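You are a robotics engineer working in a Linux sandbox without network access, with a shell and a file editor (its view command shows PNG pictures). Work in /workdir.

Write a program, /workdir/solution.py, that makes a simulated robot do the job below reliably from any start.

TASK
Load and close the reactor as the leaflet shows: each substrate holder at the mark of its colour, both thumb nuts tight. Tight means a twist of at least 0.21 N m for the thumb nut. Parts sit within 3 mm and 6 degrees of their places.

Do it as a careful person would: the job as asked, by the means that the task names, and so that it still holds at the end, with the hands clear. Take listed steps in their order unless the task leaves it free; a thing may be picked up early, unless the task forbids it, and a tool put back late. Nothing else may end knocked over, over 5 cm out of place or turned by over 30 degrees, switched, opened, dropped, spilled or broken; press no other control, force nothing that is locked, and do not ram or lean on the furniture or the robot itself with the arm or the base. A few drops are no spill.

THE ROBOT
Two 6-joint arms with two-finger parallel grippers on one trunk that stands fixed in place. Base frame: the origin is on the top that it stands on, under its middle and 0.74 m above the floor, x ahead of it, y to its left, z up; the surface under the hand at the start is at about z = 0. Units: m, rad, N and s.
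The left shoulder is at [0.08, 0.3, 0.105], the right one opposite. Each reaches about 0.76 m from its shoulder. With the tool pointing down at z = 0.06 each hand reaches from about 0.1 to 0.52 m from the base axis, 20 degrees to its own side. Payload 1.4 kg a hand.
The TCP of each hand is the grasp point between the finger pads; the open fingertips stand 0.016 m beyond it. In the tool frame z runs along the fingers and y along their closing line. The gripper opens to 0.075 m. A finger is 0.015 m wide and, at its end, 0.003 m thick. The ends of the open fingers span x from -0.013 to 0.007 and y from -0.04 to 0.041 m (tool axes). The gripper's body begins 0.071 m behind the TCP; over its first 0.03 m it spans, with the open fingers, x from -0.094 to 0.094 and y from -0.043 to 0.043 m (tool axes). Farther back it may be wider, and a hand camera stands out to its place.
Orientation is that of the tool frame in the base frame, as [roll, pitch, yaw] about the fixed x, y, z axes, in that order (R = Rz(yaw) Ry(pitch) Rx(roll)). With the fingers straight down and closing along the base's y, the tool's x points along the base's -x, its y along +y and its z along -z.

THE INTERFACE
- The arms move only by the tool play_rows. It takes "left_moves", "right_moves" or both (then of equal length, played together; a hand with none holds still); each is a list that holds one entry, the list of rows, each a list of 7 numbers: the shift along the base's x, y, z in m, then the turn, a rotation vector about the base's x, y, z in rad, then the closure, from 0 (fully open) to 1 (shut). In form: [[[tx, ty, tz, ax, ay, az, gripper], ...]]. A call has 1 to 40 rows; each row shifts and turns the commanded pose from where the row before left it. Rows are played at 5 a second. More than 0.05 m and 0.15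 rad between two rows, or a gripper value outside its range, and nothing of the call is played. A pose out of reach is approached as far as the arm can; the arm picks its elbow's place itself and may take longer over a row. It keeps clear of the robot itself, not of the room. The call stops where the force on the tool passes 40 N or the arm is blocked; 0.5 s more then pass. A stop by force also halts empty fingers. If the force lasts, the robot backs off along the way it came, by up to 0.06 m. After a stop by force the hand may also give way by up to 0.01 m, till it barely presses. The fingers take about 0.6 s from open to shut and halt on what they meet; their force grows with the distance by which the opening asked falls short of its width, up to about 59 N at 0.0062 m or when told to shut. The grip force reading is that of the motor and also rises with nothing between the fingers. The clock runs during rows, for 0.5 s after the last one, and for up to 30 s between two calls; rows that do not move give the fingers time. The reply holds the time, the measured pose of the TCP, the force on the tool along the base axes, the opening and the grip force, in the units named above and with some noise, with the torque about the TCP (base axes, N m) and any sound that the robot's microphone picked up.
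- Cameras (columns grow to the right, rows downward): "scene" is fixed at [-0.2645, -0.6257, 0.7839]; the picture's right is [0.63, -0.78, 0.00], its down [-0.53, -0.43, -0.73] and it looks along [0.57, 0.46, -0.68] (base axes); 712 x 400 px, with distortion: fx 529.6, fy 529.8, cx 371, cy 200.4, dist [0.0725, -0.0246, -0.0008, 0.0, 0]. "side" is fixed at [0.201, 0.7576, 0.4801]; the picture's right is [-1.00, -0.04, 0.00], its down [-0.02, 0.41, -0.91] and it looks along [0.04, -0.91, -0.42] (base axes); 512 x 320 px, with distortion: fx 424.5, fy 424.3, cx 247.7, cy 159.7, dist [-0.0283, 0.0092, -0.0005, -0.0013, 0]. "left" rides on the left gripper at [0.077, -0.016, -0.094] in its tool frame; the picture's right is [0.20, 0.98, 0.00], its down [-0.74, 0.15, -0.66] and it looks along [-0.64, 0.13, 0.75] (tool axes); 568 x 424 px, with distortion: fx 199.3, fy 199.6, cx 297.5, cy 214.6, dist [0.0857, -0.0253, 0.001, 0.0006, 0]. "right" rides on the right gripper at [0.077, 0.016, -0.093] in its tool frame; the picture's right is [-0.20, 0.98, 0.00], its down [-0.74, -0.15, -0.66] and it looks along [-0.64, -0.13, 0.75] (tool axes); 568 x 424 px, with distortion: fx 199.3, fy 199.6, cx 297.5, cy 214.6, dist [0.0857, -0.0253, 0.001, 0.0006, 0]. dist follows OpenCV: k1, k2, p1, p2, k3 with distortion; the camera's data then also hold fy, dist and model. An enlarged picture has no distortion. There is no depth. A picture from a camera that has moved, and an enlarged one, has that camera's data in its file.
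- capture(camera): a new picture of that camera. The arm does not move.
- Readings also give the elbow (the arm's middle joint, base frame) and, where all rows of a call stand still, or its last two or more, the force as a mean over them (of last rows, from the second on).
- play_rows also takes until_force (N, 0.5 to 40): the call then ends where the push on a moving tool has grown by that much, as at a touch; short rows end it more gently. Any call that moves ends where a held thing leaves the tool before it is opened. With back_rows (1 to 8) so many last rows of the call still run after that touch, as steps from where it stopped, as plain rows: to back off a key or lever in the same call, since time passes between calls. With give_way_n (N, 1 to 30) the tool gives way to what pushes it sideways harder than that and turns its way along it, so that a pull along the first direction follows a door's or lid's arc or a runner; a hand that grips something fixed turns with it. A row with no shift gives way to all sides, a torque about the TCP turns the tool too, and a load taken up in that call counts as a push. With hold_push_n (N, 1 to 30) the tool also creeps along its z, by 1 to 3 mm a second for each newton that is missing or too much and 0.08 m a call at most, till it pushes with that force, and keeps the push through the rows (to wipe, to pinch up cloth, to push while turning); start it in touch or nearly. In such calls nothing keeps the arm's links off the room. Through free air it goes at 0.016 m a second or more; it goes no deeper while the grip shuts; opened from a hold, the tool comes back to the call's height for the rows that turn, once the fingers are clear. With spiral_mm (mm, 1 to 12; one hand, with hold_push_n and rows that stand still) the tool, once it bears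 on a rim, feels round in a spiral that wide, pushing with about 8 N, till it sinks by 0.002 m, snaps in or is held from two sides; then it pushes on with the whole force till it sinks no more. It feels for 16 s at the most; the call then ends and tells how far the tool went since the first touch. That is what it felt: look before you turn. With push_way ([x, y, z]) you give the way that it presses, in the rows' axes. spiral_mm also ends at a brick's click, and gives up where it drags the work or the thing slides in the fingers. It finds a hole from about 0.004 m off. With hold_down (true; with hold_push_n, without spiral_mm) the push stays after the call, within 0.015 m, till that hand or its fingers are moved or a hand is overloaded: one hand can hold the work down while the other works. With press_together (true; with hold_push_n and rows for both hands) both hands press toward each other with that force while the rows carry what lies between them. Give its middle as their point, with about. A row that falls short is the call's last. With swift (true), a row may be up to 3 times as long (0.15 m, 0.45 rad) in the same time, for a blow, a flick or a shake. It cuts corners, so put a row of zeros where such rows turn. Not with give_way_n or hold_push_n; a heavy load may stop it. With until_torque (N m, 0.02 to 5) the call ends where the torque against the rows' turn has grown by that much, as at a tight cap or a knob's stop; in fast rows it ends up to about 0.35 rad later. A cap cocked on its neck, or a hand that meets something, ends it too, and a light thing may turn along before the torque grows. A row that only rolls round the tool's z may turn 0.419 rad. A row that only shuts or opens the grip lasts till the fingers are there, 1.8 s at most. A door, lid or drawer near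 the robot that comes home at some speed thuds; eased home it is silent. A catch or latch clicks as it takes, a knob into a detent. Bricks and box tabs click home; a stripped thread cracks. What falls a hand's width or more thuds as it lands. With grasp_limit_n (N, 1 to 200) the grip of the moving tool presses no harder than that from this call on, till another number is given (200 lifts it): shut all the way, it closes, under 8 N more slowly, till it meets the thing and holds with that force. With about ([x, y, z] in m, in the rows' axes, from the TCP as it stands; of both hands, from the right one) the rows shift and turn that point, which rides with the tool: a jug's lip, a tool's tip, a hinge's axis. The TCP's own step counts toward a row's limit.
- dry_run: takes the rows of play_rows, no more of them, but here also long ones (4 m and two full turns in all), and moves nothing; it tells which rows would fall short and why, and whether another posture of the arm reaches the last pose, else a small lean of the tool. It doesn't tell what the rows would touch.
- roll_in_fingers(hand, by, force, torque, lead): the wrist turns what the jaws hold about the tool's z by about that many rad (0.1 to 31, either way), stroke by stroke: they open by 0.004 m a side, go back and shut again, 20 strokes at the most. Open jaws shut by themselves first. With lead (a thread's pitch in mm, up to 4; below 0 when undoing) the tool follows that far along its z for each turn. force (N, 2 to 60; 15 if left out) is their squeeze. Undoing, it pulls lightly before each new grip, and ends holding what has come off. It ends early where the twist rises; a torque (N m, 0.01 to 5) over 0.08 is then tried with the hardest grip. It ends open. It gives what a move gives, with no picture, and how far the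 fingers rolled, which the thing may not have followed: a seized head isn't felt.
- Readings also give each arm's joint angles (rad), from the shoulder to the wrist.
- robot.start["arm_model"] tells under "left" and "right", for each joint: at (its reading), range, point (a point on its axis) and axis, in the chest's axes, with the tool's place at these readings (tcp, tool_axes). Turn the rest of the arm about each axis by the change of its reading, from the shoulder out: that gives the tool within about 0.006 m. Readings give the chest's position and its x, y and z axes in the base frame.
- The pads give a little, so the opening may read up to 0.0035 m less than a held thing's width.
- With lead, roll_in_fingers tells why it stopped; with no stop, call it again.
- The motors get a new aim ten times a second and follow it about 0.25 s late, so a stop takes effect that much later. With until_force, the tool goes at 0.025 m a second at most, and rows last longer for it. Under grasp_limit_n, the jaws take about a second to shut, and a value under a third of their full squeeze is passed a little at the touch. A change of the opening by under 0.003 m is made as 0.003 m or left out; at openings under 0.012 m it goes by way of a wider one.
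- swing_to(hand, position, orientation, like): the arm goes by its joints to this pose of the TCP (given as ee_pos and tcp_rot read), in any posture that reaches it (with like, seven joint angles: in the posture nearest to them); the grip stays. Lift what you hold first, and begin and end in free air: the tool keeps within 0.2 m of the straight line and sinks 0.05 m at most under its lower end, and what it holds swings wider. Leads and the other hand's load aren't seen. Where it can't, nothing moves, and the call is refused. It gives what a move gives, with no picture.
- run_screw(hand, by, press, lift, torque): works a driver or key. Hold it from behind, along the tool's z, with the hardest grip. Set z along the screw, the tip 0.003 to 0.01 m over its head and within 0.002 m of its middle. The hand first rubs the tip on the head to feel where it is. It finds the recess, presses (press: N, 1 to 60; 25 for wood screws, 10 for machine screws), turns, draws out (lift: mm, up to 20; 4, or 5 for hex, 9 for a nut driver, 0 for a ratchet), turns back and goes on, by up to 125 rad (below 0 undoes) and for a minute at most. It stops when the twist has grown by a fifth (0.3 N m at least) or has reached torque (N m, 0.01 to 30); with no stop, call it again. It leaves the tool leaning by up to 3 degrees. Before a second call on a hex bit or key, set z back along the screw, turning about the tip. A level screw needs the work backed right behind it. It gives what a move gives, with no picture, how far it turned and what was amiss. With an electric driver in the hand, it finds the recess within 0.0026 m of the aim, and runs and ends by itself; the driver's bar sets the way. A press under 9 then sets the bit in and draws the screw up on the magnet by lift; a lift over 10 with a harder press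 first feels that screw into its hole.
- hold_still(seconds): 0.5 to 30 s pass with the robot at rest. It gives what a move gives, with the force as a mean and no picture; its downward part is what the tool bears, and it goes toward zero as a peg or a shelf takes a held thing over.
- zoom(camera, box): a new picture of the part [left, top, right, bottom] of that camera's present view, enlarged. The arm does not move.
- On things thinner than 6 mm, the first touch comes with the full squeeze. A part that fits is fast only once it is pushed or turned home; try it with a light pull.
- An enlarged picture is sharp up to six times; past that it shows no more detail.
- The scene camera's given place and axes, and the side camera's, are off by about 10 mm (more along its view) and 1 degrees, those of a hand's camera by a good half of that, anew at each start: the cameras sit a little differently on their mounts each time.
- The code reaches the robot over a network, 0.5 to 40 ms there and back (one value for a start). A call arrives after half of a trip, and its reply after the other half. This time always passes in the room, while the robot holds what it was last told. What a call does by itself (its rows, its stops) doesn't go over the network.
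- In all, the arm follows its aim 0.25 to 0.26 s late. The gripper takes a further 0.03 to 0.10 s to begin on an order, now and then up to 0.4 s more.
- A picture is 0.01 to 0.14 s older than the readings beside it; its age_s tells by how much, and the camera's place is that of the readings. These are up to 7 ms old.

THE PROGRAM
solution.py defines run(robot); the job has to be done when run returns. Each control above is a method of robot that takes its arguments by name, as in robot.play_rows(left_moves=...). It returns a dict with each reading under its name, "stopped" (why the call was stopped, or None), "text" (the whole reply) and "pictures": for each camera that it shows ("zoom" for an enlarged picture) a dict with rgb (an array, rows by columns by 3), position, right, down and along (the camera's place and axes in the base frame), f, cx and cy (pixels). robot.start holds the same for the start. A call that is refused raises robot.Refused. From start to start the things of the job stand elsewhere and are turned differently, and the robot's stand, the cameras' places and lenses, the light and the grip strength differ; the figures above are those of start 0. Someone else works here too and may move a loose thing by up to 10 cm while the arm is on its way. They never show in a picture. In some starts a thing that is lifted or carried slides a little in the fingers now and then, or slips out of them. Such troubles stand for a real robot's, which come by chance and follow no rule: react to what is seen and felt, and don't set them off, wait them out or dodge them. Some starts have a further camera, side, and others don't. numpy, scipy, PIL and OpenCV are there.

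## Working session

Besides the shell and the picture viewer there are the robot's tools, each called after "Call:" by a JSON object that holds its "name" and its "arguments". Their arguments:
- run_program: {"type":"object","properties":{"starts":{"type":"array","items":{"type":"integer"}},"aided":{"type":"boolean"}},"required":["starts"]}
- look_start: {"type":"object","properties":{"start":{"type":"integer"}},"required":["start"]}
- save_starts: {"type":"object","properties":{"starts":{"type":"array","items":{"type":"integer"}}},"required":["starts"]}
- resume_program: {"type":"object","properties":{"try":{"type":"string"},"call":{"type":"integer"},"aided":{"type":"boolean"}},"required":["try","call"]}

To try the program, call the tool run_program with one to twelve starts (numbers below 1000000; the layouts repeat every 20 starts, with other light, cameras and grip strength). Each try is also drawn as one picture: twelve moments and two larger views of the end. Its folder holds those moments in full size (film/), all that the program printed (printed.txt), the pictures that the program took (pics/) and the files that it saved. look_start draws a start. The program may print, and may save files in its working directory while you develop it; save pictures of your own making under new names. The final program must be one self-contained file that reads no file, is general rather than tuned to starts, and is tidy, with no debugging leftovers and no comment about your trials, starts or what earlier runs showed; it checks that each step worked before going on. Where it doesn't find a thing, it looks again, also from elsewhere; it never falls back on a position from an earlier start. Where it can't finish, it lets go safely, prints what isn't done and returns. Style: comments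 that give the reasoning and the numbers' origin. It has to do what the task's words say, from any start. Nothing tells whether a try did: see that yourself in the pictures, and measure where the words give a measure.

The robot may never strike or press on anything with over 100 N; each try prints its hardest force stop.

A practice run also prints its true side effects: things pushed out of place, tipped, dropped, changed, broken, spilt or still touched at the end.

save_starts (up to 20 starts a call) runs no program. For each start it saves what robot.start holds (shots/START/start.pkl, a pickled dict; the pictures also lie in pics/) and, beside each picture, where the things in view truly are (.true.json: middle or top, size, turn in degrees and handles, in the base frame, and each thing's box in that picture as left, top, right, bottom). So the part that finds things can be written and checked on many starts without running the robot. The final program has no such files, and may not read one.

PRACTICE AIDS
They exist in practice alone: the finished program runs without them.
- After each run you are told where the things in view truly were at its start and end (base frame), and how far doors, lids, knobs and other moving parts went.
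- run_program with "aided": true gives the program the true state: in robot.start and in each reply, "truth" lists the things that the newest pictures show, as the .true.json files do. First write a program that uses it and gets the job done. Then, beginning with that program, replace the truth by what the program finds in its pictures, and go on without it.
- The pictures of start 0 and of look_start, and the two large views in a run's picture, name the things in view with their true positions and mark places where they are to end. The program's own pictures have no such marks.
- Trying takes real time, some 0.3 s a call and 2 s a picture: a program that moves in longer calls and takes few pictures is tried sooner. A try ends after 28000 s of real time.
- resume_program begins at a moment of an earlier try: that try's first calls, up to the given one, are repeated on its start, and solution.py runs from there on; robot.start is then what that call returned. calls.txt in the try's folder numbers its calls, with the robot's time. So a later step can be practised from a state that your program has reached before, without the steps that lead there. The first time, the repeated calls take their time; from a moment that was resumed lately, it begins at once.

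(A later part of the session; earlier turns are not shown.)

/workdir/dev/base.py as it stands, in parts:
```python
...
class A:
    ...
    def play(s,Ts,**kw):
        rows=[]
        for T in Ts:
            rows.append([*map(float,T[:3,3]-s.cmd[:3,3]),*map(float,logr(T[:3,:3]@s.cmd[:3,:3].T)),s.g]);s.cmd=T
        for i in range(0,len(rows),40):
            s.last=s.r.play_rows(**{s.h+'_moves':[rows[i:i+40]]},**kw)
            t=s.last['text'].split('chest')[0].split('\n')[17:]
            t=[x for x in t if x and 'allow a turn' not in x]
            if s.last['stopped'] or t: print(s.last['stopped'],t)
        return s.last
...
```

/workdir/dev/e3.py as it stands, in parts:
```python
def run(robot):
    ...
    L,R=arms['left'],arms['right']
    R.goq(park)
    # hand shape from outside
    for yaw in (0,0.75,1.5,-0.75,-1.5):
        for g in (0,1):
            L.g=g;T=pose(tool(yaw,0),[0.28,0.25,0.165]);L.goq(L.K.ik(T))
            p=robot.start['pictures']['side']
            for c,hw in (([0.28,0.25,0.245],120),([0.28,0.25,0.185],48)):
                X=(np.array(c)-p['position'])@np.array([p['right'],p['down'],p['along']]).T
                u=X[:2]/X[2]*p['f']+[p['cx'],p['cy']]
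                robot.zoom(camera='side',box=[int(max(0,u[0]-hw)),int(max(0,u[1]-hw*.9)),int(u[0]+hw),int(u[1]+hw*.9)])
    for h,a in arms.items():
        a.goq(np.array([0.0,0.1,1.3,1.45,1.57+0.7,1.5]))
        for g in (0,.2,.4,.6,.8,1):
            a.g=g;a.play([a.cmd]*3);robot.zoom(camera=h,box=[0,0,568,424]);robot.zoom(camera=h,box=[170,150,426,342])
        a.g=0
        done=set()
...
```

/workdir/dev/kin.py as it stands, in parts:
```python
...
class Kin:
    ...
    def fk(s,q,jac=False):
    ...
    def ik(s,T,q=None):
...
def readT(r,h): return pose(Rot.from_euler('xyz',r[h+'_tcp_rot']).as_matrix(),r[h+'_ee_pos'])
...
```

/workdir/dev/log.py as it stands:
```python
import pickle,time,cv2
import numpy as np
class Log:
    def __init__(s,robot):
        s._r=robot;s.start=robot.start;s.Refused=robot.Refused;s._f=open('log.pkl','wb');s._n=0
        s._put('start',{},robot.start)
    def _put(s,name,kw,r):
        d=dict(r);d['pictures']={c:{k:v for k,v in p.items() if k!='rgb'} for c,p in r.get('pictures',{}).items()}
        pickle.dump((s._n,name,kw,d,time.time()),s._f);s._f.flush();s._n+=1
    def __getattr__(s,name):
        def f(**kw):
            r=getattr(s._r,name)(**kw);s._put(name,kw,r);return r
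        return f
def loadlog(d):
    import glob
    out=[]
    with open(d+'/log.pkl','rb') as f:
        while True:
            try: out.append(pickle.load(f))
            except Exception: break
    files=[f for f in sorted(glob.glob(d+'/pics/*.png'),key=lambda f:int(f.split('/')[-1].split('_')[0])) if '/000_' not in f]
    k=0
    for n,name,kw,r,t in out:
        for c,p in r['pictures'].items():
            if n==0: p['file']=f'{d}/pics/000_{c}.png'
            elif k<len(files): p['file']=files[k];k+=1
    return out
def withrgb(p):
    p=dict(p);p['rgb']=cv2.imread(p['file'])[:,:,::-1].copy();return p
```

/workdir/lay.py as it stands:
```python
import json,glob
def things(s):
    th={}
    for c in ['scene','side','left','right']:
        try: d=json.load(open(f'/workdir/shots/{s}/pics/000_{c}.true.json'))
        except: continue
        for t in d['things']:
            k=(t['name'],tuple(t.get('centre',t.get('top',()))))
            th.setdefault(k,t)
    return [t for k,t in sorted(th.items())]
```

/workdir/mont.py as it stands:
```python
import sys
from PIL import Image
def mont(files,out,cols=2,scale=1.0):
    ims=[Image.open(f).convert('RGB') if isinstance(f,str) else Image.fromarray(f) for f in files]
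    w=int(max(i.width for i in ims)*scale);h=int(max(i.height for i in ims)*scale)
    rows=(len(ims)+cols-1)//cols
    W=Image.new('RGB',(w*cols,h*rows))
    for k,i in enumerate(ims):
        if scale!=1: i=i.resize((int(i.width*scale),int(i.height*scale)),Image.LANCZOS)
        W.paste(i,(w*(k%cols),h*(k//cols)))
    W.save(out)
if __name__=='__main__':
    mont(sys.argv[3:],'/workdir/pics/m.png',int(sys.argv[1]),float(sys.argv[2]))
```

View /workdir/pics/m1.png

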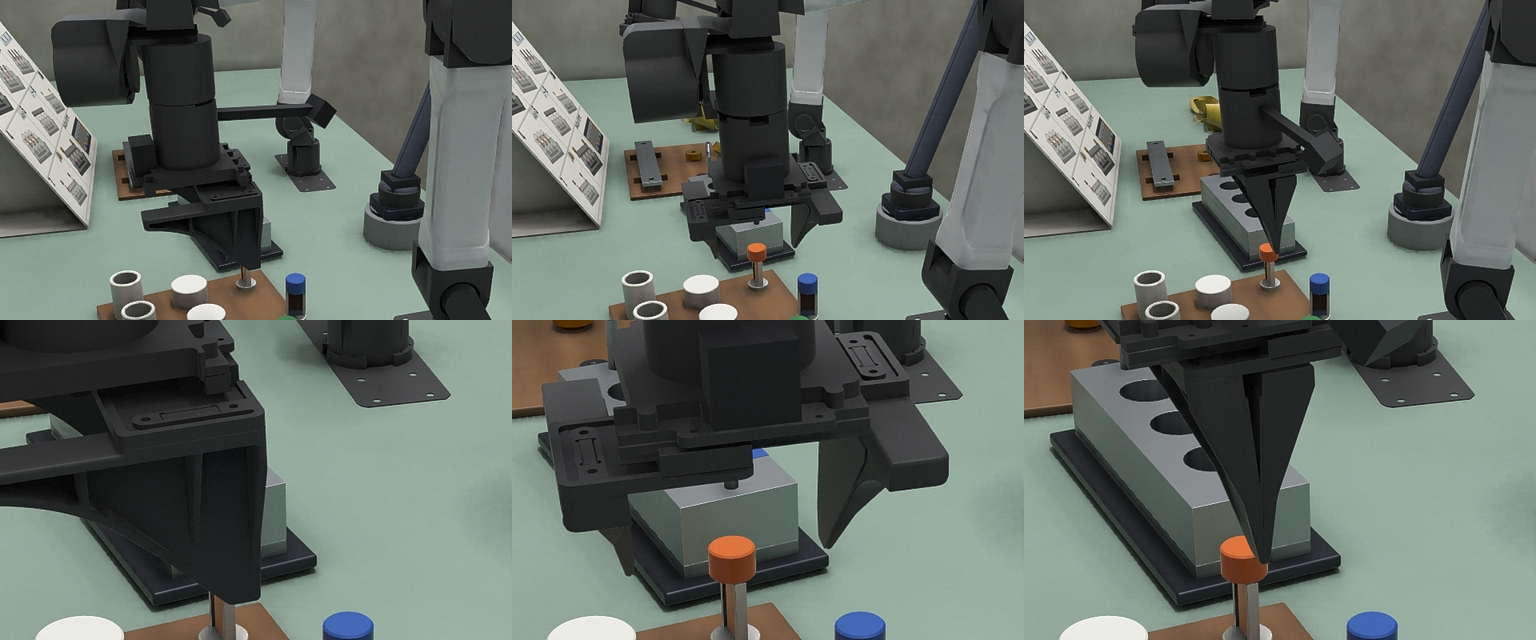

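View /workdir/pics/m.png

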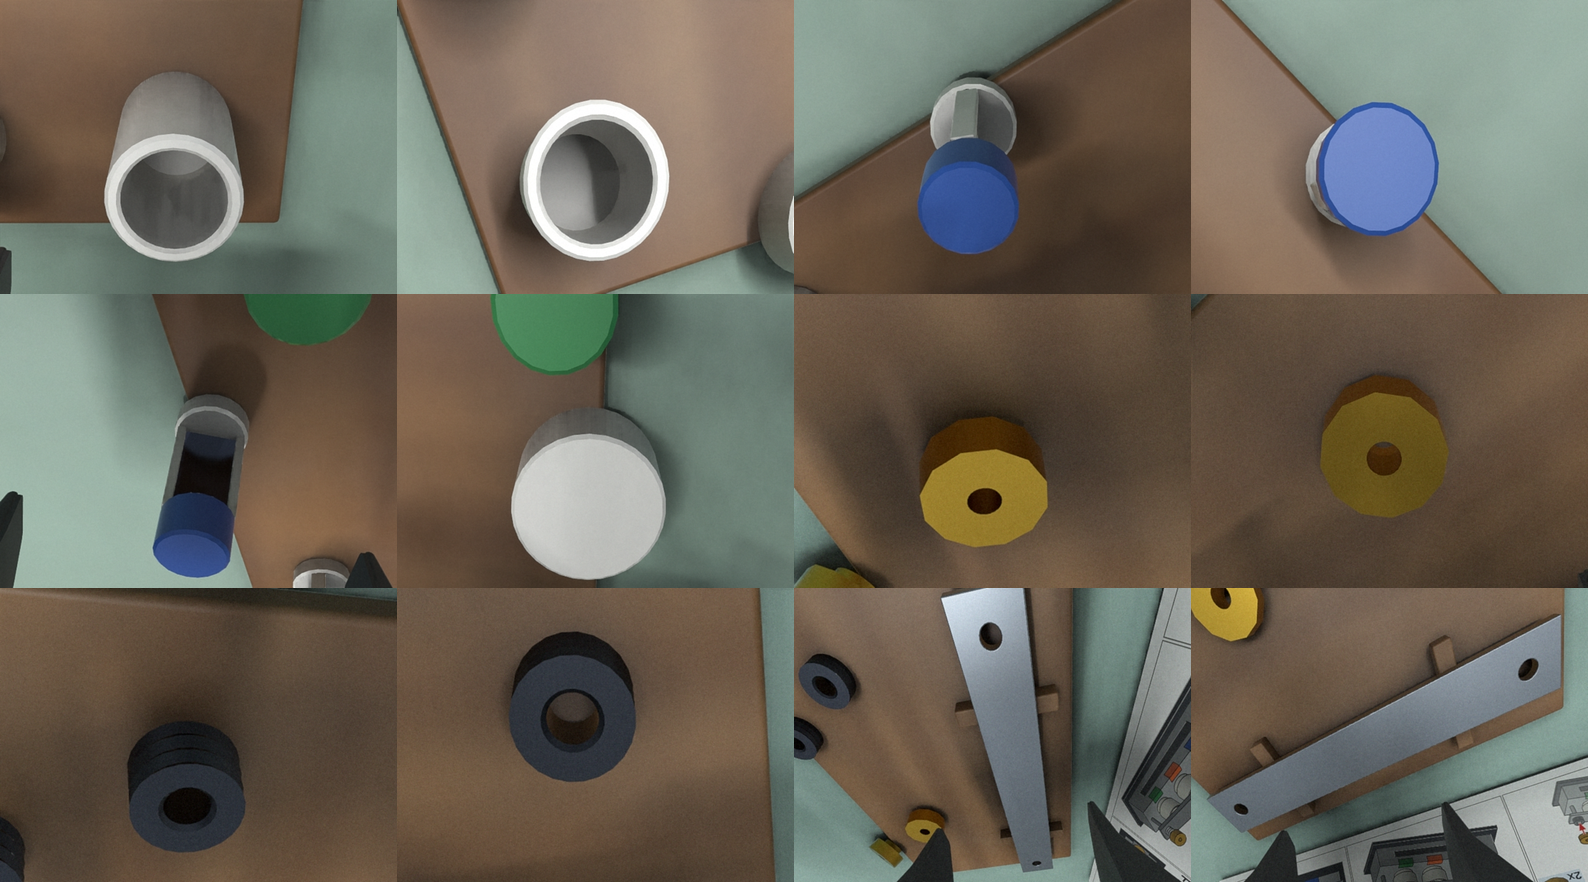

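```bash
cd /workdir
sed -i "s/if s.last\['stopped'\] or t: print(s.last\['stopped'\],t)/if s.last['stopped'] or 'out of reach' in s.last['text']: print(s.last['stopped'],'reach')/" dev/base.py
mkdir -p src; cat > src/10_geom.py <<'E'
import itertools
import math

import cv2
import numpy as np
from scipy.spatial import ConvexHull

MM = 0.001
DEG = math.pi / 180
EX, EY, UP = np.eye(3)


# ---------------------------------------------------------------------------------------------
# Rigid motions
# ---------------------------------------------------------------------------------------------

def rot(vector):
    """Rotation matrix of a rotation vector."""
    return cv2.Rodrigues(np.asarray(vector, float))[0]


def rotvec(matrix):
    """Rotation vector of a rotation matrix (OpenCV rounds very small turns to zero)."""
    sine = 0.5 * np.array([matrix[2, 1] - matrix[1, 2], matrix[0, 2] - matrix[2, 0],
                           matrix[1, 0] - matrix[0, 1]])
    if np.trace(matrix) > 2.9999:
        return sine
    return cv2.Rodrigues(np.ascontiguousarray(matrix))[0].ravel()


def norm(vector):
    return float(np.linalg.norm(vector))


def unit(vectors):
    return vectors / np.maximum(np.linalg.norm(vectors, axis=-1, keepdims=True), 1e-12)


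def wrap(angle):
    return (angle + math.pi) % (2 * math.pi) - math.pi


def heading(vector):
    return math.atan2(vector[1], vector[0])


def angle_between(a, b):
    return math.acos(np.clip(unit(a) @ unit(b), -1, 1))


def turn_onto(a, b):
    """The shortest rotation that takes direction a to direction b."""
    axis = np.cross(a, b)
    if norm(axis) < 1e-9:
        axis = np.cross(a, [0.6, 0.8, 0.01])
    return rot(unit(axis) * angle_between(a, b))


def pose(rotation=np.eye(3), at=(0, 0, 0)):
    frame = np.eye(4)
    frame[:3, :3], frame[:3, 3] = rotation, at
    return frame


def inverse(frame):
    return pose(frame[:3, :3].T, -frame[:3, 3] @ frame[:3, :3])


def apply(frame, points):
    return np.asarray(points) @ frame[:3, :3].T + frame[:3, 3]


def shifted(frame, shift):
    return pose(frame[:3, :3], frame[:3, 3] + shift)


def moved(frame, step):
    """The frame shifted by step[:3] and turned by step[3:] about its own origin (base axes)."""
    return pose(rot(step[3:]) @ frame[:3, :3], frame[:3, 3] + step[:3])


def step_between(a, b):
    """The step that moves frame a to frame b."""
    return np.concatenate([b[:3, 3] - a[:3, 3], rotvec(b[:3, :3] @ a[:3, :3].T)])


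E
cat > src/20_shape.py <<'E'
# ---------------------------------------------------------------------------------------------
# Shapes: the edges that a camera can see, and convex solids for hiding and collision tests
# ---------------------------------------------------------------------------------------------

class Solid:
    """A convex solid, kept as the planes that bound it."""

    def __init__(self, corners):
        self.corners = np.asarray(corners, float)
        planes = np.unique(ConvexHull(self.corners).equations.round(6), axis=0)
        self.normals, self.offsets = planes[:, :3], planes[:, 3]
        self.middle = (self.corners.min(0) + self.corners.max(0)) / 2
        self.radius = np.linalg.norm(self.corners - self.middle, axis=1).max()

    def distance(self, points):
        """A lower bound of each point's distance; below zero inside."""
        return (points @ self.normals.T + self.offsets).max(1)

    def hides(self, eye, points, grow):
        """Which lines of sight pass through the solid, grown by that much?"""
        sight = points - eye
        off_line = np.linalg.norm(np.cross(unit(sight), self.middle - eye), axis=1)
        near = off_line < self.radius + 2 * abs(grow)
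        if near.any():
            start = self.normals @ eye + self.offsets - grow
            rate = sight[near] @ self.normals.T + 1e-15
            cut = -start / rate
            enter = np.where(rate < 0, cut, 0).max(1)
            leave = np.where(rate > 0, cut, 1).min(1)
            near[near] = np.maximum(enter, 0) < np.minimum(leave, 1)
        return near


class Shape:
    """Points on edges, each with its direction, the normals of the two faces that meet there
    and the weight that it has where both faces show (on the outline it weighs 1).
    The builders take millimetres."""

    def __init__(self, spacing):
        self.spacing = spacing
        self.edges = np.zeros((0, 13))
        self.solids = []

    def edge(self, a, b, normal_1, normal_2, crease):
        count = max(1, round(norm(b - a) / self.spacing))
        points = a + np.outer((np.arange(count) + 0.5) / count, b - a)
        rest = np.concatenate([unit(b - a), normal_1, normal_2, [crease]])
        self.edges = np.vstack([self.edges, np.hstack([points * MM, np.tile(rest, (count, 1))])])

    def loft(self, rings, creases, upright_crease):
        """Edges of the surface through level rings. They run up the outside and down a hole;
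        level faces adjoin the first and the last one."""
        rings = np.asarray(rings, float)
        onward = np.roll(rings, -1, axis=1)
        faces = unit(np.cross(onward[:-1] - rings[:-1], rings[1:] - rings[:-1]))
        level = np.tile(UP * np.sign(rings[-1, 0, 2] - rings[0, 0, 2]), (1, rings.shape[1], 1))
        faces = np.concatenate([-level, faces, level])
        for i, j in np.ndindex(rings.shape[:2]):
            if creases[i] is not None:
                self.edge(rings[i, j], onward[i, j], faces[i, j], faces[i + 1, j], creases[i])
            if i and upright_crease is not None:
                self.edge(rings[i - 1, j], rings[i, j], faces[i, j - 1], faces[i, j], upright_crease)

    @staticmethod
    def ring(radius, z, x, sides):
        angles = (np.arange(sides) + 0.5) * 2 * math.pi / sides
        return np.c_[x + radius * np.cos(angles), radius * np.sin(angles), np.full(sides, z)]

    def drum(self, radius, low, high, x=0.0, bevel=0.0, sides=48):
        if bevel:
            profile = [(radius - bevel, low), (radius, low + bevel),
                       (radius, high - bevel), (radius - bevel, high)]
            creases = [0, 0.3, 0.3, 0]
        else:
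            profile, creases = [(radius, low), (radius, high)], [1, 1]
        self.loft([self.ring(r, z, x, sides) for r, z in profile], creases, 0)
        corners = [self.ring(r, z, x, min(sides, 16)) for r, z in profile]
        self.solids.append(Solid(np.vstack(corners) * MM))
        return self

    def box(self, half_x, half_y, low, high, crease=1.0):
        rings = [[(i * half_x, j * half_y, z) for i, j in ((1, 1), (-1, 1), (-1, -1), (1, -1))]
                 for z in (low, high)]
        self.loft(rings, [crease, crease], crease / 3)
        self.solids.append(Solid(np.vstack(rings) * MM))
        return self

    def outline(self, corners, normal):
        """A closed figure on a flat face."""
        corners = np.asarray(corners, float)
        for a, b in zip(corners, np.roll(corners, -1, axis=0)):
            self.edge(a, b, normal, normal, 1.0)
        return self

    def hole(self, radius, z, facing=1, x=0.0):
        return self.outline(self.ring(radius, z, x, 48 if radius > 8 else 24), UP * facing)


E
cat > src/30_fit.py <<'E'
# ---------------------------------------------------------------------------------------------
# Fitting shapes to the edges in pictures
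# ---------------------------------------------------------------------------------------------

class Body:
    """A shape at a pose in the base frame."""

    def __init__(self, shape, frame):
        self.shape, self.frame = shape, frame

    @property
    def at(self):
        return self.frame[:3, 3]

    @property
    def axis(self):
        return self.frame[:3, 2]

    def hides(self, eye, points, grow):
        back = inverse(self.frame)
        eye, points = apply(back, eye), apply(back, points)
        hidden = np.zeros(len(points), bool)
        for solid in self.shape.solids:
            hidden |= solid.hides(eye, points, grow)
        return hidden

    def edges_in(self, view, others=()):
        """Points, directions (both in the body's axes) and weights of the edges in view."""
        edges = self.shape.edges
        sight = unit(apply(inverse(self.frame), view.at) - edges[:, :3])
        first, second = (sight * edges[:, 6:9]).sum(1), (sight * edges[:, 9:12]).sum(1)
        # A crease next to a face that is seen edge-on can't be told from the outline.
        weights = np.where(first * second < 0, 1.0, edges[:, 12] * (np.minimum(first, second) > 0.1))
        edges, weights = edges[weights > 0], weights[weights > 0]
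        points = apply(self.frame, edges[:, :3])
        shown = view.contains(points)
        for body in [self] + [other for other in others if other is not self]:
            grow = -0.15 * MM if body is self else 0.7 * MM
            shown[shown] = ~body.hides(view.at, points[shown], grow)
        return edges[shown, :3], edges[shown, 3:6], weights[shown]


class View:
    """A picture without distortion; frame holds its right, down and along axes and its place."""

    def __init__(self, picture, frame):
        self.rgb = picture['rgb']
        self.focal = picture['f']
        self.centre = np.array([picture['cx'], picture['cy']])
        self.size = np.array(self.rgb.shape[1::-1])
        self.frame = frame
        self.smooth = cv2.GaussianBlur(self.rgb.astype(np.float32), (0, 0), 0.8)

    @property
    def at(self):
        return self.frame[:3, 3]

    def project(self, points):
        local = (points - self.at) @ self.frame[:3, :3]
        return self.focal * local[..., :2] / np.maximum(local[..., 2:], MM) + self.centre

    def rays(self, pixels):
        flat = (np.asarray(pixels) - self.centre) / self.focal
        return unit(flat @ self.frame[:3, :2].T + self.frame[:3, 2])

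    def on_level(self, pixels, height):
        rays = self.rays(pixels)
        return self.at + rays * (height - self.at[2]) / np.minimum(rays[..., 2:], -1e-3)

    def contains(self, points, border=4):
        pixels = self.project(points)
        return ((pixels > border) & (pixels < self.size - 1 - border)).all(-1)

    def pixels_per_metre(self, point):
        return self.focal / max((point - self.at) @ self.frame[:3, 2], 0.03)

    def sample(self, pixels, image=None):
        return cv2.remap(self.smooth if image is None else image, pixels.astype(np.float32), None,
                         cv2.INTER_LINEAR, borderMode=cv2.BORDER_REPLICATE)

    def edge_normals(self, points, directions):
        """Pixels of edge points, the edges' normals in the picture, and by how many pixels each
        edge moves across itself per metre that its point moves."""
        pixels = self.project(points)
        along = unit(self.project(points + 1e-4 * directions) - pixels)
        normals = along[:, ::-1] * [1, -1]
        depth = (points - self.at) @ self.frame[:3, 2]
        rate = np.c_[self.focal * normals, -((pixels - self.centre) * normals).sum(1)]
        return pixels, normals, rate @ self.frame[:3, :3].T / depth[:, None]

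    def nearest_edges(self, pixels, normals, reach):
        """Offset of the likeliest edge along each normal, and how distinct it is (0 to 1)."""
        steps = np.arange(-math.ceil(reach) - 2, math.ceil(reach) + 3)
        line = pixels[:, None] + steps[:, None] * normals[:, None]
        aside = 1.5 * (normals[:, ::-1] * [1, -1])[:, None]
        left, middle, right = (self.sample(line + k * aside) for k in (-1, 0, 1))
        profile = (left + middle + right) / 3
        across = np.linalg.norm(profile[:, 2:] - profile[:, :-2], axis=2) / 2
        lengthwise = np.linalg.norm(right - left, axis=2)[:, 2:-2] / 3
        before, here, after = across[:, :-2], across[:, 1:-1], across[:, 2:]
        # Grain gives slopes of about 1 grey level a pixel; an edge that runs askew counts less.
        slope = np.maximum(here - 1.5 * lengthwise - 0.7, 0) * ((here >= before) & (here > after))
        distinct = slope / (slope + 3)
        best = (distinct * np.exp(-0.7 * (steps[2:-2] / reach) ** 2)).argmax(1)
        pick = np.arange(len(pixels)), best
        bend = np.minimum(before[pick] - 2 * here[pick] + after[pick], -1e-6)
        fine = np.clip(0.5 * (before[pick] - after[pick]) / bend, -0.5, 0.5)
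        return steps[2:-2][best] + fine, distinct[pick]


def leeway(shift, turn):
    """Inverse covariance of a pose from its spreads (one number, or one for each base axis)."""
    return np.diag(np.concatenate([np.ones(3) * shift, np.ones(3) * turn]) ** -2.0)


def fit(views, bodies, free, reaches, others=()):
    """Move the views and bodies in free ({thing: leeway}) until the bodies' edges lie on those
    in the pictures. Edges are sought within each of the reaches (m) in turn.
    Returns the covariance of each pose that was moved."""
    slot = {thing: slice(6 * i, 6 * i + 6) for i, thing in enumerate(free)}
    expected = {thing: thing.frame for thing in free}
    scene = list(bodies) + list(others)
    for reach in reaches:
        matches = []
        for view, body in itertools.product(views, bodies):
            points, directions, weights = body.edges_in(view, scene)
            if len(points) < 6:
                continue
            pixels, normals, _ = view.edge_normals(apply(body.frame, points),
                                                   directions @ body.frame[:3, :3].T)
            width = np.clip(reach * view.pixels_per_metre(body.at), 1.5, 60)
            offsets, distinct = view.nearest_edges(pixels, normals, width)
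            matches.append((view, body, points, directions, pixels + offsets[:, None] * normals,
                            weights * distinct, width))
        for tighten in (1.0, 0.5, 0.3):
            matrix, vector = np.zeros((6 * len(free),) * 2), np.zeros(6 * len(free))
            for thing, weight in free.items():
                matrix[slot[thing], slot[thing]] = weight
                vector[slot[thing]] = weight @ step_between(thing.frame, expected[thing])
            for view, body, points, directions, found, weights, width in matches:
                points = apply(body.frame, points)
                pixels, normals, rate = view.edge_normals(points, directions @ body.frame[:3, :3].T)
                misses = ((found - pixels) * normals).sum(1)
                rows = np.zeros((len(points), len(vector)))
                for thing, sign in ((body, 1), (view, -1)):
                    if thing in slot:
                        rows[:, slot[thing]] = sign * np.c_[rate, np.cross(points - thing.at, rate)]
                # Neighbouring points share their errors, so each counts as good to 1.5 pixels only.
                trust = weights / (1 + (misses / (tighten * width)) ** 2) ** 2 / max(1.5, width / 3) ** 2
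                matrix += rows.T @ (rows * trust[:, None])
                vector += rows.T @ (misses * trust)
            step = np.linalg.solve(matrix, vector)
            for thing in free:
                thing.frame = moved(thing.frame, step[slot[thing]])
    covariance = np.linalg.inv(matrix)
    return {thing: covariance[slot[thing], slot[thing]] for thing in free}


def support(view, body, others=(), within=0.6 * MM):
    """The share of the body's visible edges that the picture bears out, and their number."""
    points, directions, weights = body.edges_in(view, others)
    if len(points) < 6:
        return 0.0, 0
    pixels, normals, _ = view.edge_normals(apply(body.frame, points), directions @ body.frame[:3, :3].T)
    width = max(1.2, within * view.pixels_per_metre(body.at))
    offsets, distinct = view.nearest_edges(pixels, normals, width)
    borne_out = np.minimum(2.5 * distinct, 1) * (np.abs(offsets) < width)
    return float(borne_out @ weights / weights.sum()), len(points)


E
cat > dev/dv.py <<'E'
import sys,glob,pickle,time
sys.path.insert(0,'/workdir/dev');sys.path.insert(0,'/workdir')
for _f in sorted(glob.glob('/workdir/src/*.py')): exec(compile(open(_f).read(),_f,'exec'))
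from log import loadlog,withrgb
from mont import mont
from lay import things
np.set_printoptions(precision=2,suppress=True,linewidth=200)
def camframe(p):
    U,_,V=np.linalg.svd(np.array([p['right'],p['down'],p['along']]).T);return pose(U@V,p['position'])
def draw(view,bodies,others=(),up=1):
    im=cv2.resize(view.rgb,None,fx=up,fy=up,interpolation=cv2.INTER_CUBIC)
    for b in bodies:
        P,_,w=b.edges_in(view,list(bodies)+list(others))
        for u,ww in zip(view.project(apply(b.frame,P)),w):
            u=(u+.5)*up-.5
            cv2.circle(im,(int(round(u[0]*16)),int(round(u[1]*16))),12,(255,0,0) if ww==1 else (255,255,0),-1,cv2.LINE_AA,4)
    return im
def show(ims,cols=3,scale=1): mont(ims,'/workdir/pics/m.png',cols,scale)
def zooms(d):
    L=loadlog(d);last=L[0][3];out=[]
    for n,name,kw,r,t in L:
        if 'left_ee_pos' in r: last=r
        if name=='zoom': out.append((kw['camera'],r['pictures']['zoom'],last,n))
    return L,out
E
cat > dev/a2.py <<'E'
from dv import *
def mkblock(p):
    s=Shape(4).box(120,50,0,p[0],0.3).box(p[1],p[2],p[0],p[3])
    for x in(-p[4],0,p[4]):
        s.hole(p[5],p[3],1,x);s.outline([(x-p[8],-p[2],p[3]),(x+p[8],-p[2],p[3]),(x+p[8],-p[9],p[3]),(x-p[8],-p[9],p[3])],UP)
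    for x in(-p[6],p[6]): s.drum(p[7],p[3],116,x,sides=24)
    return s
if __name__=='__main__':
  L,Z=zooms('runs/004_start3')
  t=[t for t in things(3) if t['name']=='reactor block'][0]
  B=Body(mkblock([10,110,36,56,55,19,98,4,14,24]),pose(rot(UP*t['yaw']*DEG),t['centre'][:2]+[0]))
  ims=[]
  for i in (0,20,42):
    h,p,r,n=Z[i];v=View(withrgb(p),camframe(p));ims.append(draw(v,[B]));F=v.frame
    t0=time.time();fit([v],[B],{v:leeway(.01,.05)},[.02,.02,.012,.012,.008,.005,.003,.002]);print(time.time()-t0,step_between(F,v.frame)*1e3,support(v,B));ims.append(draw(v,[B]))
  show(ims[::2]+ims[1::2])
E
python3 dev/a2.py
```

```text
0.03914356231689453 [-5.73  0.38  5.8  22.87  7.45 24.42] (0.7692232204848829, 769)
0.030689716339111328 [ 2.05  1.79 -2.55  7.77 29.97 10.2 ] (0.7730852029970939, 697)
0.03055596351623535 [ 20.42   1.07  -0.24 -56.21  50.17  19.66] (0.6540251287776305, 686)
```

View /workdir/pics/m.png

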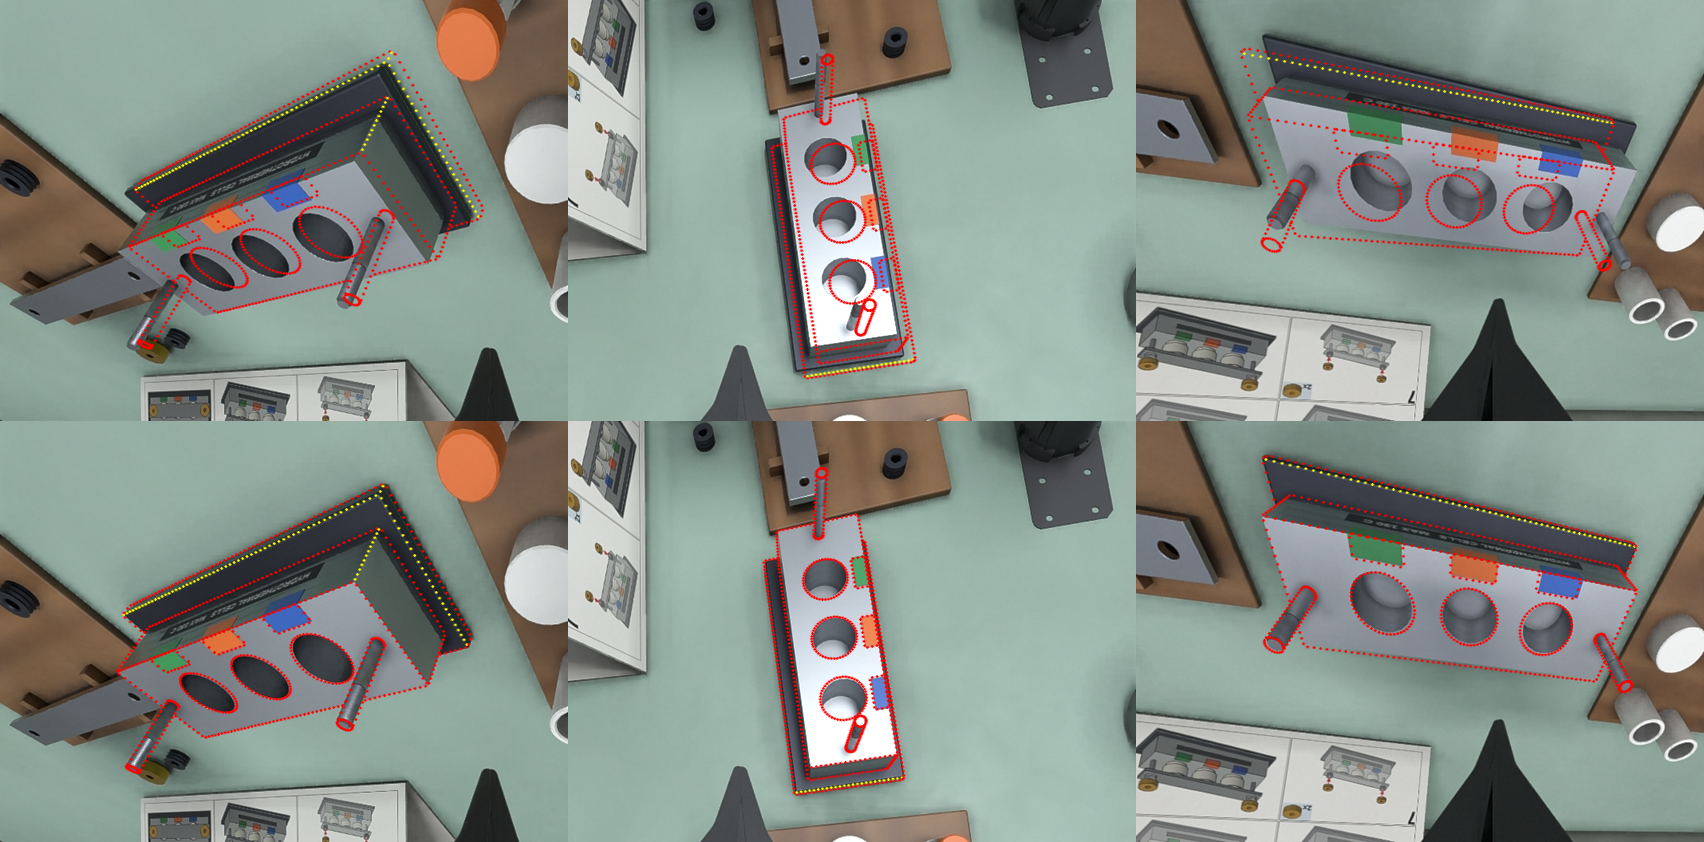

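```bash
cd /workdir; cat >> dev/dv.py <<'E'
def shape_ba(mk,p,groups,reach=0.001,iters=4,prior=2.0):
    """groups: list of (views, body, others); each group has a free pose. Returns params."""
    p=np.array(p,float);p0=p.copy()
    for it in range(iters):
        S=mk(p);D=[]
        for k in range(len(p)):
            for e in(1e-4,-1e-4):
                q=p.copy();q[k]+=e;E=mk(q).edges
                if len(E)==len(S.edges): D.append((E[:,:3]-S.edges[:,:3])/e);break
        D=np.array(D);key={tuple(e[:6]):i for i,e in enumerate(S.edges)}
        H=np.diag(np.ones(len(p))/np.array(prior)**2);g=H@(p0-p);rs=[]
        for views,b,oth in groups:
            b.shape=S;fit(views,[b],{b:leeway(.01,.1)},[reach*1.5,reach],oth)
            Hs=np.zeros((len(p)+6,)*2);gs=np.zeros(len(p)+6);Hs[-6:,-6:]=leeway(.01,.1)
            for v in views:
                P,T,w=b.edges_in(v,oth)
                if len(P)<6: continue
                idx=[key[tuple(np.r_[a,c])] for a,c in zip(P,T)]
                W=apply(b.frame,P);u,n,rate=v.edge_normals(W,T@b.frame[:3,:3].T)
                wd=max(1.5,reach*v.pixels_per_metre(b.at));o,d=v.nearest_edges(u,n,wd)
                Jm=np.c_[np.einsum('kni,ni->nk',D[:,idx],rate@b.frame[:3,:3]),rate,np.cross(W-b.at,rate)]
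                tr=w*d/(1+(o/wd/.5)**2)**2;Hs+=Jm.T@(Jm*tr[:,None]);gs+=Jm.T@(o*tr);rs+=list(np.abs(o[d>.3]))
            n=len(p);X=Hs[:n,n:]@np.linalg.inv(Hs[n:,n:]);H+=Hs[:n,:n]-X@Hs[n:,:n];g+=gs[:n]-X@gs[n:]
        p=p+np.linalg.solve(H,g)
    print(p,'+-',np.sqrt(np.diag(np.linalg.inv(H))),'med px',np.median(rs));return p
E
cat > dev/a3.py <<'E'
from dv import *
from a2 import mkblock
p=[10,110,36,56,55,19,98,4,14,24];S=mkblock(p);G=[];data=[]
for s in(3,8,14):
  L,Z=zooms(f'runs/004_start{s}')
  t=[t for t in things(s) if t['name']=='reactor block'][0]
  F0=pose(rot(UP*t['yaw']*DEG),t['centre'][:2]+[0]);sc=[]
  for h,pic,r,n in Z:
    B=Body(S,F0);v=View(withrgb(pic),camframe(pic));best=(0,None);rng=np.random.default_rng(0)
    for k in range(8):
        v.frame=moved(camframe(pic),np.r_[0,0,0,rng.normal(0,.03,3)]*(k>0))
        fit([v],[B],{v:leeway(.01,.05)},[.02,.02,.012,.012,.008,.005,.003,.002,.001]);q=support(v,B)[0]
        if q>best[0]: best=(q,v.frame)
        if q>.65: break
    v.frame=best[1];sc.append(best[0]);v.rgb=None
    if best[0]>.5: G.append(([v],B,()));data.append((s,h,pic,r,v,B,F0,L[0][3]))
  print(np.sort(sc)[[0,1,2,5,10,30]])
shape_ba(mkblock,p,G[::2])
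S=G[0][1].shape;out=[]
for s,h,pic,r,v,B,F0,st in data:
    B.shape=S;fit([v],[B],{B:leeway(.01,.1)},[.0015,.001,.0007])
    out.append((s,h,camframe(pic),F0@inverse(B.frame)@v.frame,r,st,support(v,B)[0]))
print(np.sort([o[-1] for o in out])[[0,1,2,5,10,30,90]])
pickle.dump(out,open('dev/campose.pkl','wb'))
E
python3 dev/a3.py; cat > dev/a4.py <<'E'
from dv import *
import kin
D=pickle.load(open('dev/campose.pkl','rb'))
def grav(K,q):
    T,Jm=K.fk(q,True)
    # gravity lever of the hand's mass about each joint, and of elbow / wrist masses
    Ts=np.eye(4);A=[];P=[];F=[]
    for i in range(6):
        A.append(Ts[:3,:3]@K.ax[i]);P.append(apply(Ts,K.pt[i]));R=rot(K.ax[i]*(q[i]-K.q0[i]));Ts=Ts@pose(R,K.pt[i]-R@K.pt[i])
    ms=[(1,1.5,(P[1]+P[2])/2),(2,1.0,(P[2]+P[3])/2),(3,.45,P[4]),(4,.4,P[5]),(5,.7,apply(T,[-.044,0,-.09]))]
    return np.array([sum(m*9.81*np.cross(c-P[i],-UP)@A[i] for l,m,c in ms if l>=i) for i in range(6)])
for s in(3,8,14):
  for h in('left','right'):
    d=[x for x in D if x[0]==s and x[1]==h and x[-1]>.6];K=kin.Kin(d[0][5],h)
    res={}
    for model in('off','sag','sag+bl'):
      A=[];b=[];E=[]
      for _,_,C,Ct,r,_,_ in d:
        T=kin.readT(r,h);q=K.ik(T,np.array(r[h+'_joint angles'])[kin.J]);T,Jm=K.fk(q,True)
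        Jc=Jm.copy();Jc[:3]+=np.cross(Jm[3:].T,C[:3,3]-T[:3,3]).T
        M=np.kron(np.eye(2),T[:3,:3]);g=grav(K,q)
        cols=[Jc,M,np.eye(6)[:,:3]];pr=[.03]*6+[.005]*3+[.01]*3+[.003,.003,.0005]
        if 'sag' in model: cols.append((Jc*g)[:,1:]);pr+=[.03]*5
        if 'bl' in model: cols.append((Jc*np.tanh(g/.05))[:,4:]);pr+=[.01]*2
        A.append(np.hstack(cols));b.append(step_between(C,Ct));E.append(step_between(T,Ct@inverse(C)@T))
      A=np.vstack(A);b=np.hstack(b);w=np.tile([1/.0005]*3+[1/.002]*3,len(d))
      x=np.linalg.solve((A*w[:,None]).T@(A*w[:,None])+np.diag(np.array(pr)**-2.),(A*w[:,None]).T@(b*w))
      if model=='off': print(s,h,len(d),'TCP err mean',np.mean(E,0)*1e3,'sd',np.std(E,0)*1e3)
      print('  ',model,'res',((b-A@x).reshape(-1,6).std(0)*1e3).round(1),'x',(x*1e3).round(1))
E
python3 dev/a4.py
```

```text
[0.26 0.28 0.34 0.64 0.65 0.73]
[0.32 0.32 0.34 0.65 0.69 0.76]
[0.25 0.26 0.26 0.41 0.58 0.73]
[ 10.63 110.75  35.48  56.4   56.37  18.34  98.71   3.94  14.13  24.16] +- [0.04 0.03 0.01 0.03 0.02 0.01 0.03 0.01 0.03 0.02] med px 0.20521245151758194
[0.54 0.57 0.77 0.79 0.8  0.82 0.88]
3 left 30 TCP err mean [-2.17  2.42  0.62 11.2  20.9  11.62] sd [ 2.88  2.35  3.63 11.42 10.6   6.43]
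   off res [2.7 1.6 2.9 5.6 9.  3.5] x [-14.9  21.6 -12.7  21.4  -4.4  -2.4  -2.2   0.   -3.6  -7.5  -5.6  -1.   -4.2  -1.4   1.5]
   sag res [2.5 1.6 2.7 5.6 7.7 3.8] x [-13.9   6.4 -10.3   3.1  -6.4   0.3  -2.1   0.2  -2.9  -8.   -4.2   0.2  -3.5  -1.2   3.7   2.    1.6  12.3   8.9   0.4]
   sag+bl res [2.5 1.6 2.7 5.8 7.7 3.9] x [-14.4   6.9 -10.6   3.6  -6.6  -0.   -2.1   0.3  -2.8  -8.4  -4.3   0.3  -3.6  -1.2   3.7   2.    1.6  12.4  17.2   0.3  -2.7   0.6]
3 right 25 TCP err mean [  7.35   5.12  -5.49 -30.8   45.55  21.46] sd [ 7.37  7.92  7.48 27.29 13.68  3.88]
   off res [1.2 1.2 1.  3.4 5.4 3.4] x [  0.9   9.2  -4.6  63.2  -0.3 -19.8 -15.2   4.    5.4   5.9  -0.3  -5.6  12.3  -1.6  -0.3]
   sag res [1.1 1.2 1.  3.2 5.  3.3] x [  1.9  -1.1  -8.6  50.7  -0.4 -18.7 -15.    3.9   4.9   5.2  -0.6  -5.4  12.9  -1.3   1.    1.4   2.7   9.3   5.4  -0.2]
   sag+bl res [1.1 1.2 1.  3.2 5.  3.3] x [  1.9  -1.1  -8.6  50.5  -0.5 -18.7 -15.    3.9   4.9   5.1  -0.6  -5.4  12.9  -1.2   1.    1.4   2.7   9.3   4.3  -0.2   0.4  -0.5]
8 left 30 TCP err mean [  1.09   2.01   3.2   39.8  -45.85 -65.91] sd [ 4.9   5.61  4.2  19.62 16.68 10.98]
   off res [1.4 2.  2.7 5.4 5.2 3.4] x [ -9.   15.9 -13.4  13.9  -6.6 -92.6   4.    3.8  -3.  -18.7   1.7  10.1  -3.7  -3.7   2.3]
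   sag res [1.3 1.9 2.7 5.4 4.6 3.5] x [ -8.5   9.5  -3.    2.7  -8.2 -91.7   4.1   3.8  -2.7 -18.5   2.4  10.2  -3.3  -3.7   3.5   0.6  -0.6   7.1  10.7   3. ]
   sag+bl res [1.3 2.  2.7 5.3 4.6 3.5] x [ -8.6   9.7  -3.1   2.9  -8.2 -91.8   4.1   3.9  -2.7 -18.6   2.3  10.3  -3.4  -3.7   3.5   0.6  -0.7   7.1  14.1   3.   -1.1   6.6]
8 right 25 TCP err mean [  4.54  -4.49  -2.49 -40.66  40.12  25.15] sd [ 1.8   5.42  3.62 33.69 18.34  4.47]
   off res [1.1 1.1 2.3 5.7 4.6 3.9] x [  4.3  22.6 -16.1  67.1   6.7 -29.9  -4.7  -3.7  -1.5   2.   -5.2  -0.7   9.1  -2.4   0.2]
   sag res [1.  1.1 2.3 5.8 4.5 3.9] x [  4.4  24.9 -43.9  64.8   7.4 -29.8  -4.7  -3.6  -1.3   2.1  -5.7  -0.7   8.9  -2.6   0.2  -0.2   4.9   3.4  -5.9  -1.3]
   sag+bl res [1.  1.1 2.3 5.8 4.4 3.9] x [  4.4  24.9 -43.9  64.8   7.5 -29.8  -4.7  -3.6  -1.3   2.1  -5.6  -0.7   8.9  -2.6   0.2  -0.2   4.8   3.4  -4.3  -1.3  -0.6  -3. ]
14 left 20 TCP err mean [-11.76   1.51  12.49 -71.56 -13.2   55.88] sd [ 4.97  6.82  6.25 14.7   9.39 11.56]
   off res [1.2 1.4 1.4 3.7 3.4 3. ] x [-23.6  15.1 -21.3 -55.7 -42.2  54.7   9.1   0.7  -1.5  -2.6 -10.2  -8.2 -22.5   2.4   3.6]
   sag res [1.2 1.4 1.3 3.8 3.5 3. ] x [-22.4  22.6 -30.5 -56.3 -40.4  56.1   9.2   0.7  -1.5  -2.1 -10.2  -8.2 -22.9   2.8   3.2  -1.3   1.    1.5  -4.2   0.2]
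   sag+bl res [1.2 1.4 1.3 3.5 3.5 3. ] x [-22.1  22.6 -31.1 -56.3 -42.3  56.3   9.1   0.7  -1.5  -2.2 -10.1  -8.2 -22.9   2.8   3.2  -1.3   1.1   1.5  -8.5   0.2   3.5   0.5]
14 right 30 TCP err mean [ -7.43   0.38   7.63  -7.96 -47.95  29.04] sd [ 2.93  4.61  4.93 14.12 14.38  6.77]
   off res [ 1.4  2.1  3.1 10.2  4.9  4.8] x [-10.8  23.9 -34.1 -10.7   2.2 -45.9   5.2   7.4  -3.7   0.9  -8.5  -8.  -13.9   2.5  -0.3]
   sag res [ 1.4  2.1  2.9 10.5  5.1  4.8] x [-10.7  27.5  -8.1 -15.2   3.5 -45.8   5.1   7.4  -3.7   1.   -8.9  -8.  -14.    2.4  -0.1  -0.9  -4.5   3.2  -6.5   5.8]
   sag+bl res [ 1.4  2.2  2.9 10.2  5.   5. ] x [-10.8  27.7  -9.9 -14.8   3.7 -45.8   5.1   7.4  -3.7   1.   -8.9  -8.  -14.1   2.4  -0.1  -0.9  -4.2   3.    2.4   5.8  -3.   12.8]
```

```bash
cd /workdir; sed -i 's/^shape_ba(mkblock,p,G\[::2\])/shape_ba(mkblock,[10,110,35.25,56,56,18.3,98,4,14,24],G[::2],prior=[2,2,2,2,.0001,2,.0001,2,2,2])/' dev/a3.py; python3 dev/a3.py | tail -2; cat > dev/a5.py <<'E'
from dv import *
import kin
exec(open('dev/a4.py').read().split('for s in')[0].split('import kin')[1])
from scipy.optimize import minimize
sets=[]
for s in(3,8,14):
  for h in('left','right'):
    d=[x for x in D if x[0]==s and x[1]==h and x[-1]>.7];K=kin.Kin(d[0][5],h)
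    B={};b=[];qp=K.q0
    for _,_,C,Ct,r,_,_ in d:
        T=kin.readT(r,h);q=K.ik(T,np.array(r[h+'_joint angles'])[kin.J]);T,Jm=K.fk(q,True)
        Jc=Jm.copy();Jc[:3]+=np.cross(Jm[3:].T,C[:3,3]-T[:3,3]).T
        M=np.kron(np.eye(2),T[:3,:3]);g=grav(K,q)
        Ts=np.eye(4);Lt=[];Lr=[]
        for i in range(6):
            P=apply(Ts,K.pt[i]);Lt.append(np.vstack([Ts[:3,:3],np.zeros((3,3))]));Lr.append(np.vstack([np.cross(Ts[:3,:3].T,C[:3,3]-P).T,Ts[:3,:3]]))
            R=rot(K.ax[i]*(q[i]-K.q0[i]));Ts=Ts@pose(R,K.pt[i]-R@K.pt[i])
        tau=Jm.T@np.r_[r[h+'_contact_force'],r[h+'_moment']]
        X=np.vstack([np.cross(np.eye(3),C[:3,3]-T[:3,3]).T,np.eye(3)])
        f=dict(off=Jc,mt=M[:,:3],mr=M[:,3:],bt=Lt[0],br=Lr[0],lt=np.hstack(Lt[1:]),lr=np.hstack(Lr[1:]),sag=Jc*g/[80,80,80,10,10,10],lin=Jc*(q-K.q0),
           dirn=Jc*np.sign(q-qp),bl=Jc*np.tanh(g/.02),tcpr=X)
        for k in(1,2,3,5,8): f[f's{k}']=np.hstack([Jc*np.sin(k*q),Jc*np.cos(k*q)])
        qp=q
        for k,v in f.items(): B.setdefault(k,[]).append(v)
        b.append(step_between(C,Ct));B.setdefault('_J',[]).append(Jc@Jc.T)
    from scipy.linalg import block_diag
    Ks={k:np.vstack(v)@np.vstack(v).T for k,v in B.items() if k!='_J'};Ks['jn']=block_diag(*B['_J'])
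    Ks['nt']=np.diag(np.tile([1,1,1,0,0,0.],len(d)));Ks['nr']=np.eye(6*len(d))-Ks['nt']
    sets.append((Ks,np.hstack(b)))
names=list(sets[0][0])
def f(x):
    L=0;G=np.zeros(len(x))
    for Ks,b in sets:
        Km=sum(np.exp(2*a)*Ks[k] for a,k in zip(x,names));Ki=np.linalg.inv(Km);al=Ki@b
        L+=.5*b@al+.5*np.linalg.slogdet(Km)[1];W=Ki-np.outer(al,al)
        G+=[np.exp(2*a)*(W*Ks[k]).sum() for a,k in zip(x,names)]
    return L,G
o=minimize(f,np.full(len(names),np.log(.003)),jac=True,method='L-BFGS-B',bounds=[(-11,1)]*len(names))
print({k:round(float(np.exp(a))*1e3,2) for k,a in zip(names,o.x)})
E=[]
for Ks,b in sets:
    Ki=np.linalg.inv(sum(np.exp(2*a)*Ks[k] for a,k in zip(o.x,names)));al=Ki@b
    e=np.array([np.linalg.solve(Ki[i:i+6,i:i+6],al[i:i+6]) for i in range(0,len(b),6)]);print('LOO',e.std(0)*1e3)
E
python3 dev/a5.py
```

```text
[ 10.12 110.14  35.24  56.25  56.    18.22  98.     3.92  14.04  24.03] +- [0.05 0.02 0.01 0.03 0.   0.01 0.   0.01 0.03 0.02] med px 0.2037297710776329
[0.47 0.54 0.74 0.77 0.79 0.81 0.87]
{'off': 30.61, 'mt': 5.38, 'mr': 7.44, 'bt': 8.33, 'br': 8.39, 'lt': 0.14, 'lr': 2.05, 'sag': 76.89, 'lin': 2.22, 'dirn': 1.28, 'bl': 0.02, 'tcpr': 4.65, 's1': 0.03, 's2': 0.02, 's3': 0.04, 's5': 0.03, 's8': 0.02, 'jn': 0.24, 'nt': 1.59, 'nr': 4.34}
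LOO [2.58 1.46 2.71 5.49 8.63 2.27]
LOO [1.53 1.29 0.94 4.38 6.63 2.28]
LOO [1.67 2.   2.11 5.09 4.79 2.11]
LOO [1.08 1.3  1.92 4.88 5.03 3.22]
LOO [1.14 1.3  1.15 4.11 3.1  2.34]
LOO [1.6  1.56 2.36 7.06 5.61 2.44]
```

```bash
cd /workdir; python3 - <<'E'
import re
s=open('dev/a5.py').read()
s=s.replace("B.setdefault('_J',[]).append(Jc@Jc.T)","""B.setdefault('_J',[]).append(Jc@Jc.T)
        bc=np.array([t for t in things(s) if t['name']=='reactor block'][0]['centre'])
        aux.append((q,T,Jc,X,np.vstack([np.cross(np.eye(3),C[:3,3]-bc).T,np.eye(3)]),np.r_[unit(C[:3,3]-bc),0,0,0][:,None]))""").replace("B={};b=[]","aux=[];B={};b=[]").replace("for k in(1,2,3,5,8)","for k in(2,)")
s=s.replace("    sets.append","""    Ks['n_blockrot']=block_diag(*[a[4]@a[4].T for a in aux]);Ks['n_depth']=block_diag(*[a[5]@a[5].T for a in aux]);Ks['n_tcprot']=block_diag(*[a[3]@a[3].T for a in aux])
    Q=np.array([a[0] for a in aux]);P=np.array([a[1][:3,3] for a in aux])
    for nm,Z,ls in(('q',Q,.5),('q',Q,1.5),('p',P,.04),('p',P,.1),('p',P,.25)):
        k=np.kron(np.exp(-.5*((Z[:,None]-Z)**2).sum(2)/ls**2),np.ones((6,6)))
        for n2,Mx in(('J',[a[2] for a in aux]),('T',[np.eye(6)[:,:3]]*len(aux)),('R',[a[3] for a in aux])):
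            Ks[f'{nm}{ls}{n2}']=k*(np.vstack(Mx)@np.vstack(Mx).T)
    sets.append""")
open('dev/a6.py','w').write(s)
E
python3 dev/a6.py
```

```text
{'off': 30.45, 'mt': 5.3, 'mr': 6.77, 'bt': 7.74, 'br': 7.61, 'lt': 0.02, 'lr': 0.02, 'sag': 36.67, 'lin': 1.05, 'dirn': 1.14, 'bl': 0.79, 'tcpr': 0.09, 's2': 0.02, 'jn': 0.34, 'nt': 0.25, 'nr': 0.02, 'n_blockrot': 4.23, 'n_depth': 0.95, 'n_tcprot': 0.02, 'q0.5J': 0.03, 'q0.5T': 0.28, 'q0.5R': 0.12, 'q1.5J': 0.72, 'q1.5T': 0.64, 'q1.5R': 1.24, 'p0.04J': 0.02, 'p0.04T': 0.02, 'p0.04R': 0.03, 'p0.1J': 0.03, 'p0.1T': 0.02, 'p0.1R': 1.52, 'p0.25J': 1.24, 'p0.25T': 0.78, 'p0.25R': 0.07}
LOO [2.51 1.31 2.65 4.8  8.14 2.06]
LOO [1.56 1.09 0.93 3.98 6.29 1.96]
LOO [1.56 1.77 2.15 5.22 5.03 1.87]
LOO [0.96 1.27 1.89 4.73 4.64 2.34]
LOO [1.35 1.25 1.2  3.64 4.06 2.56]
LOO [1.43 1.65 2.25 6.89 5.13 2.28]
```

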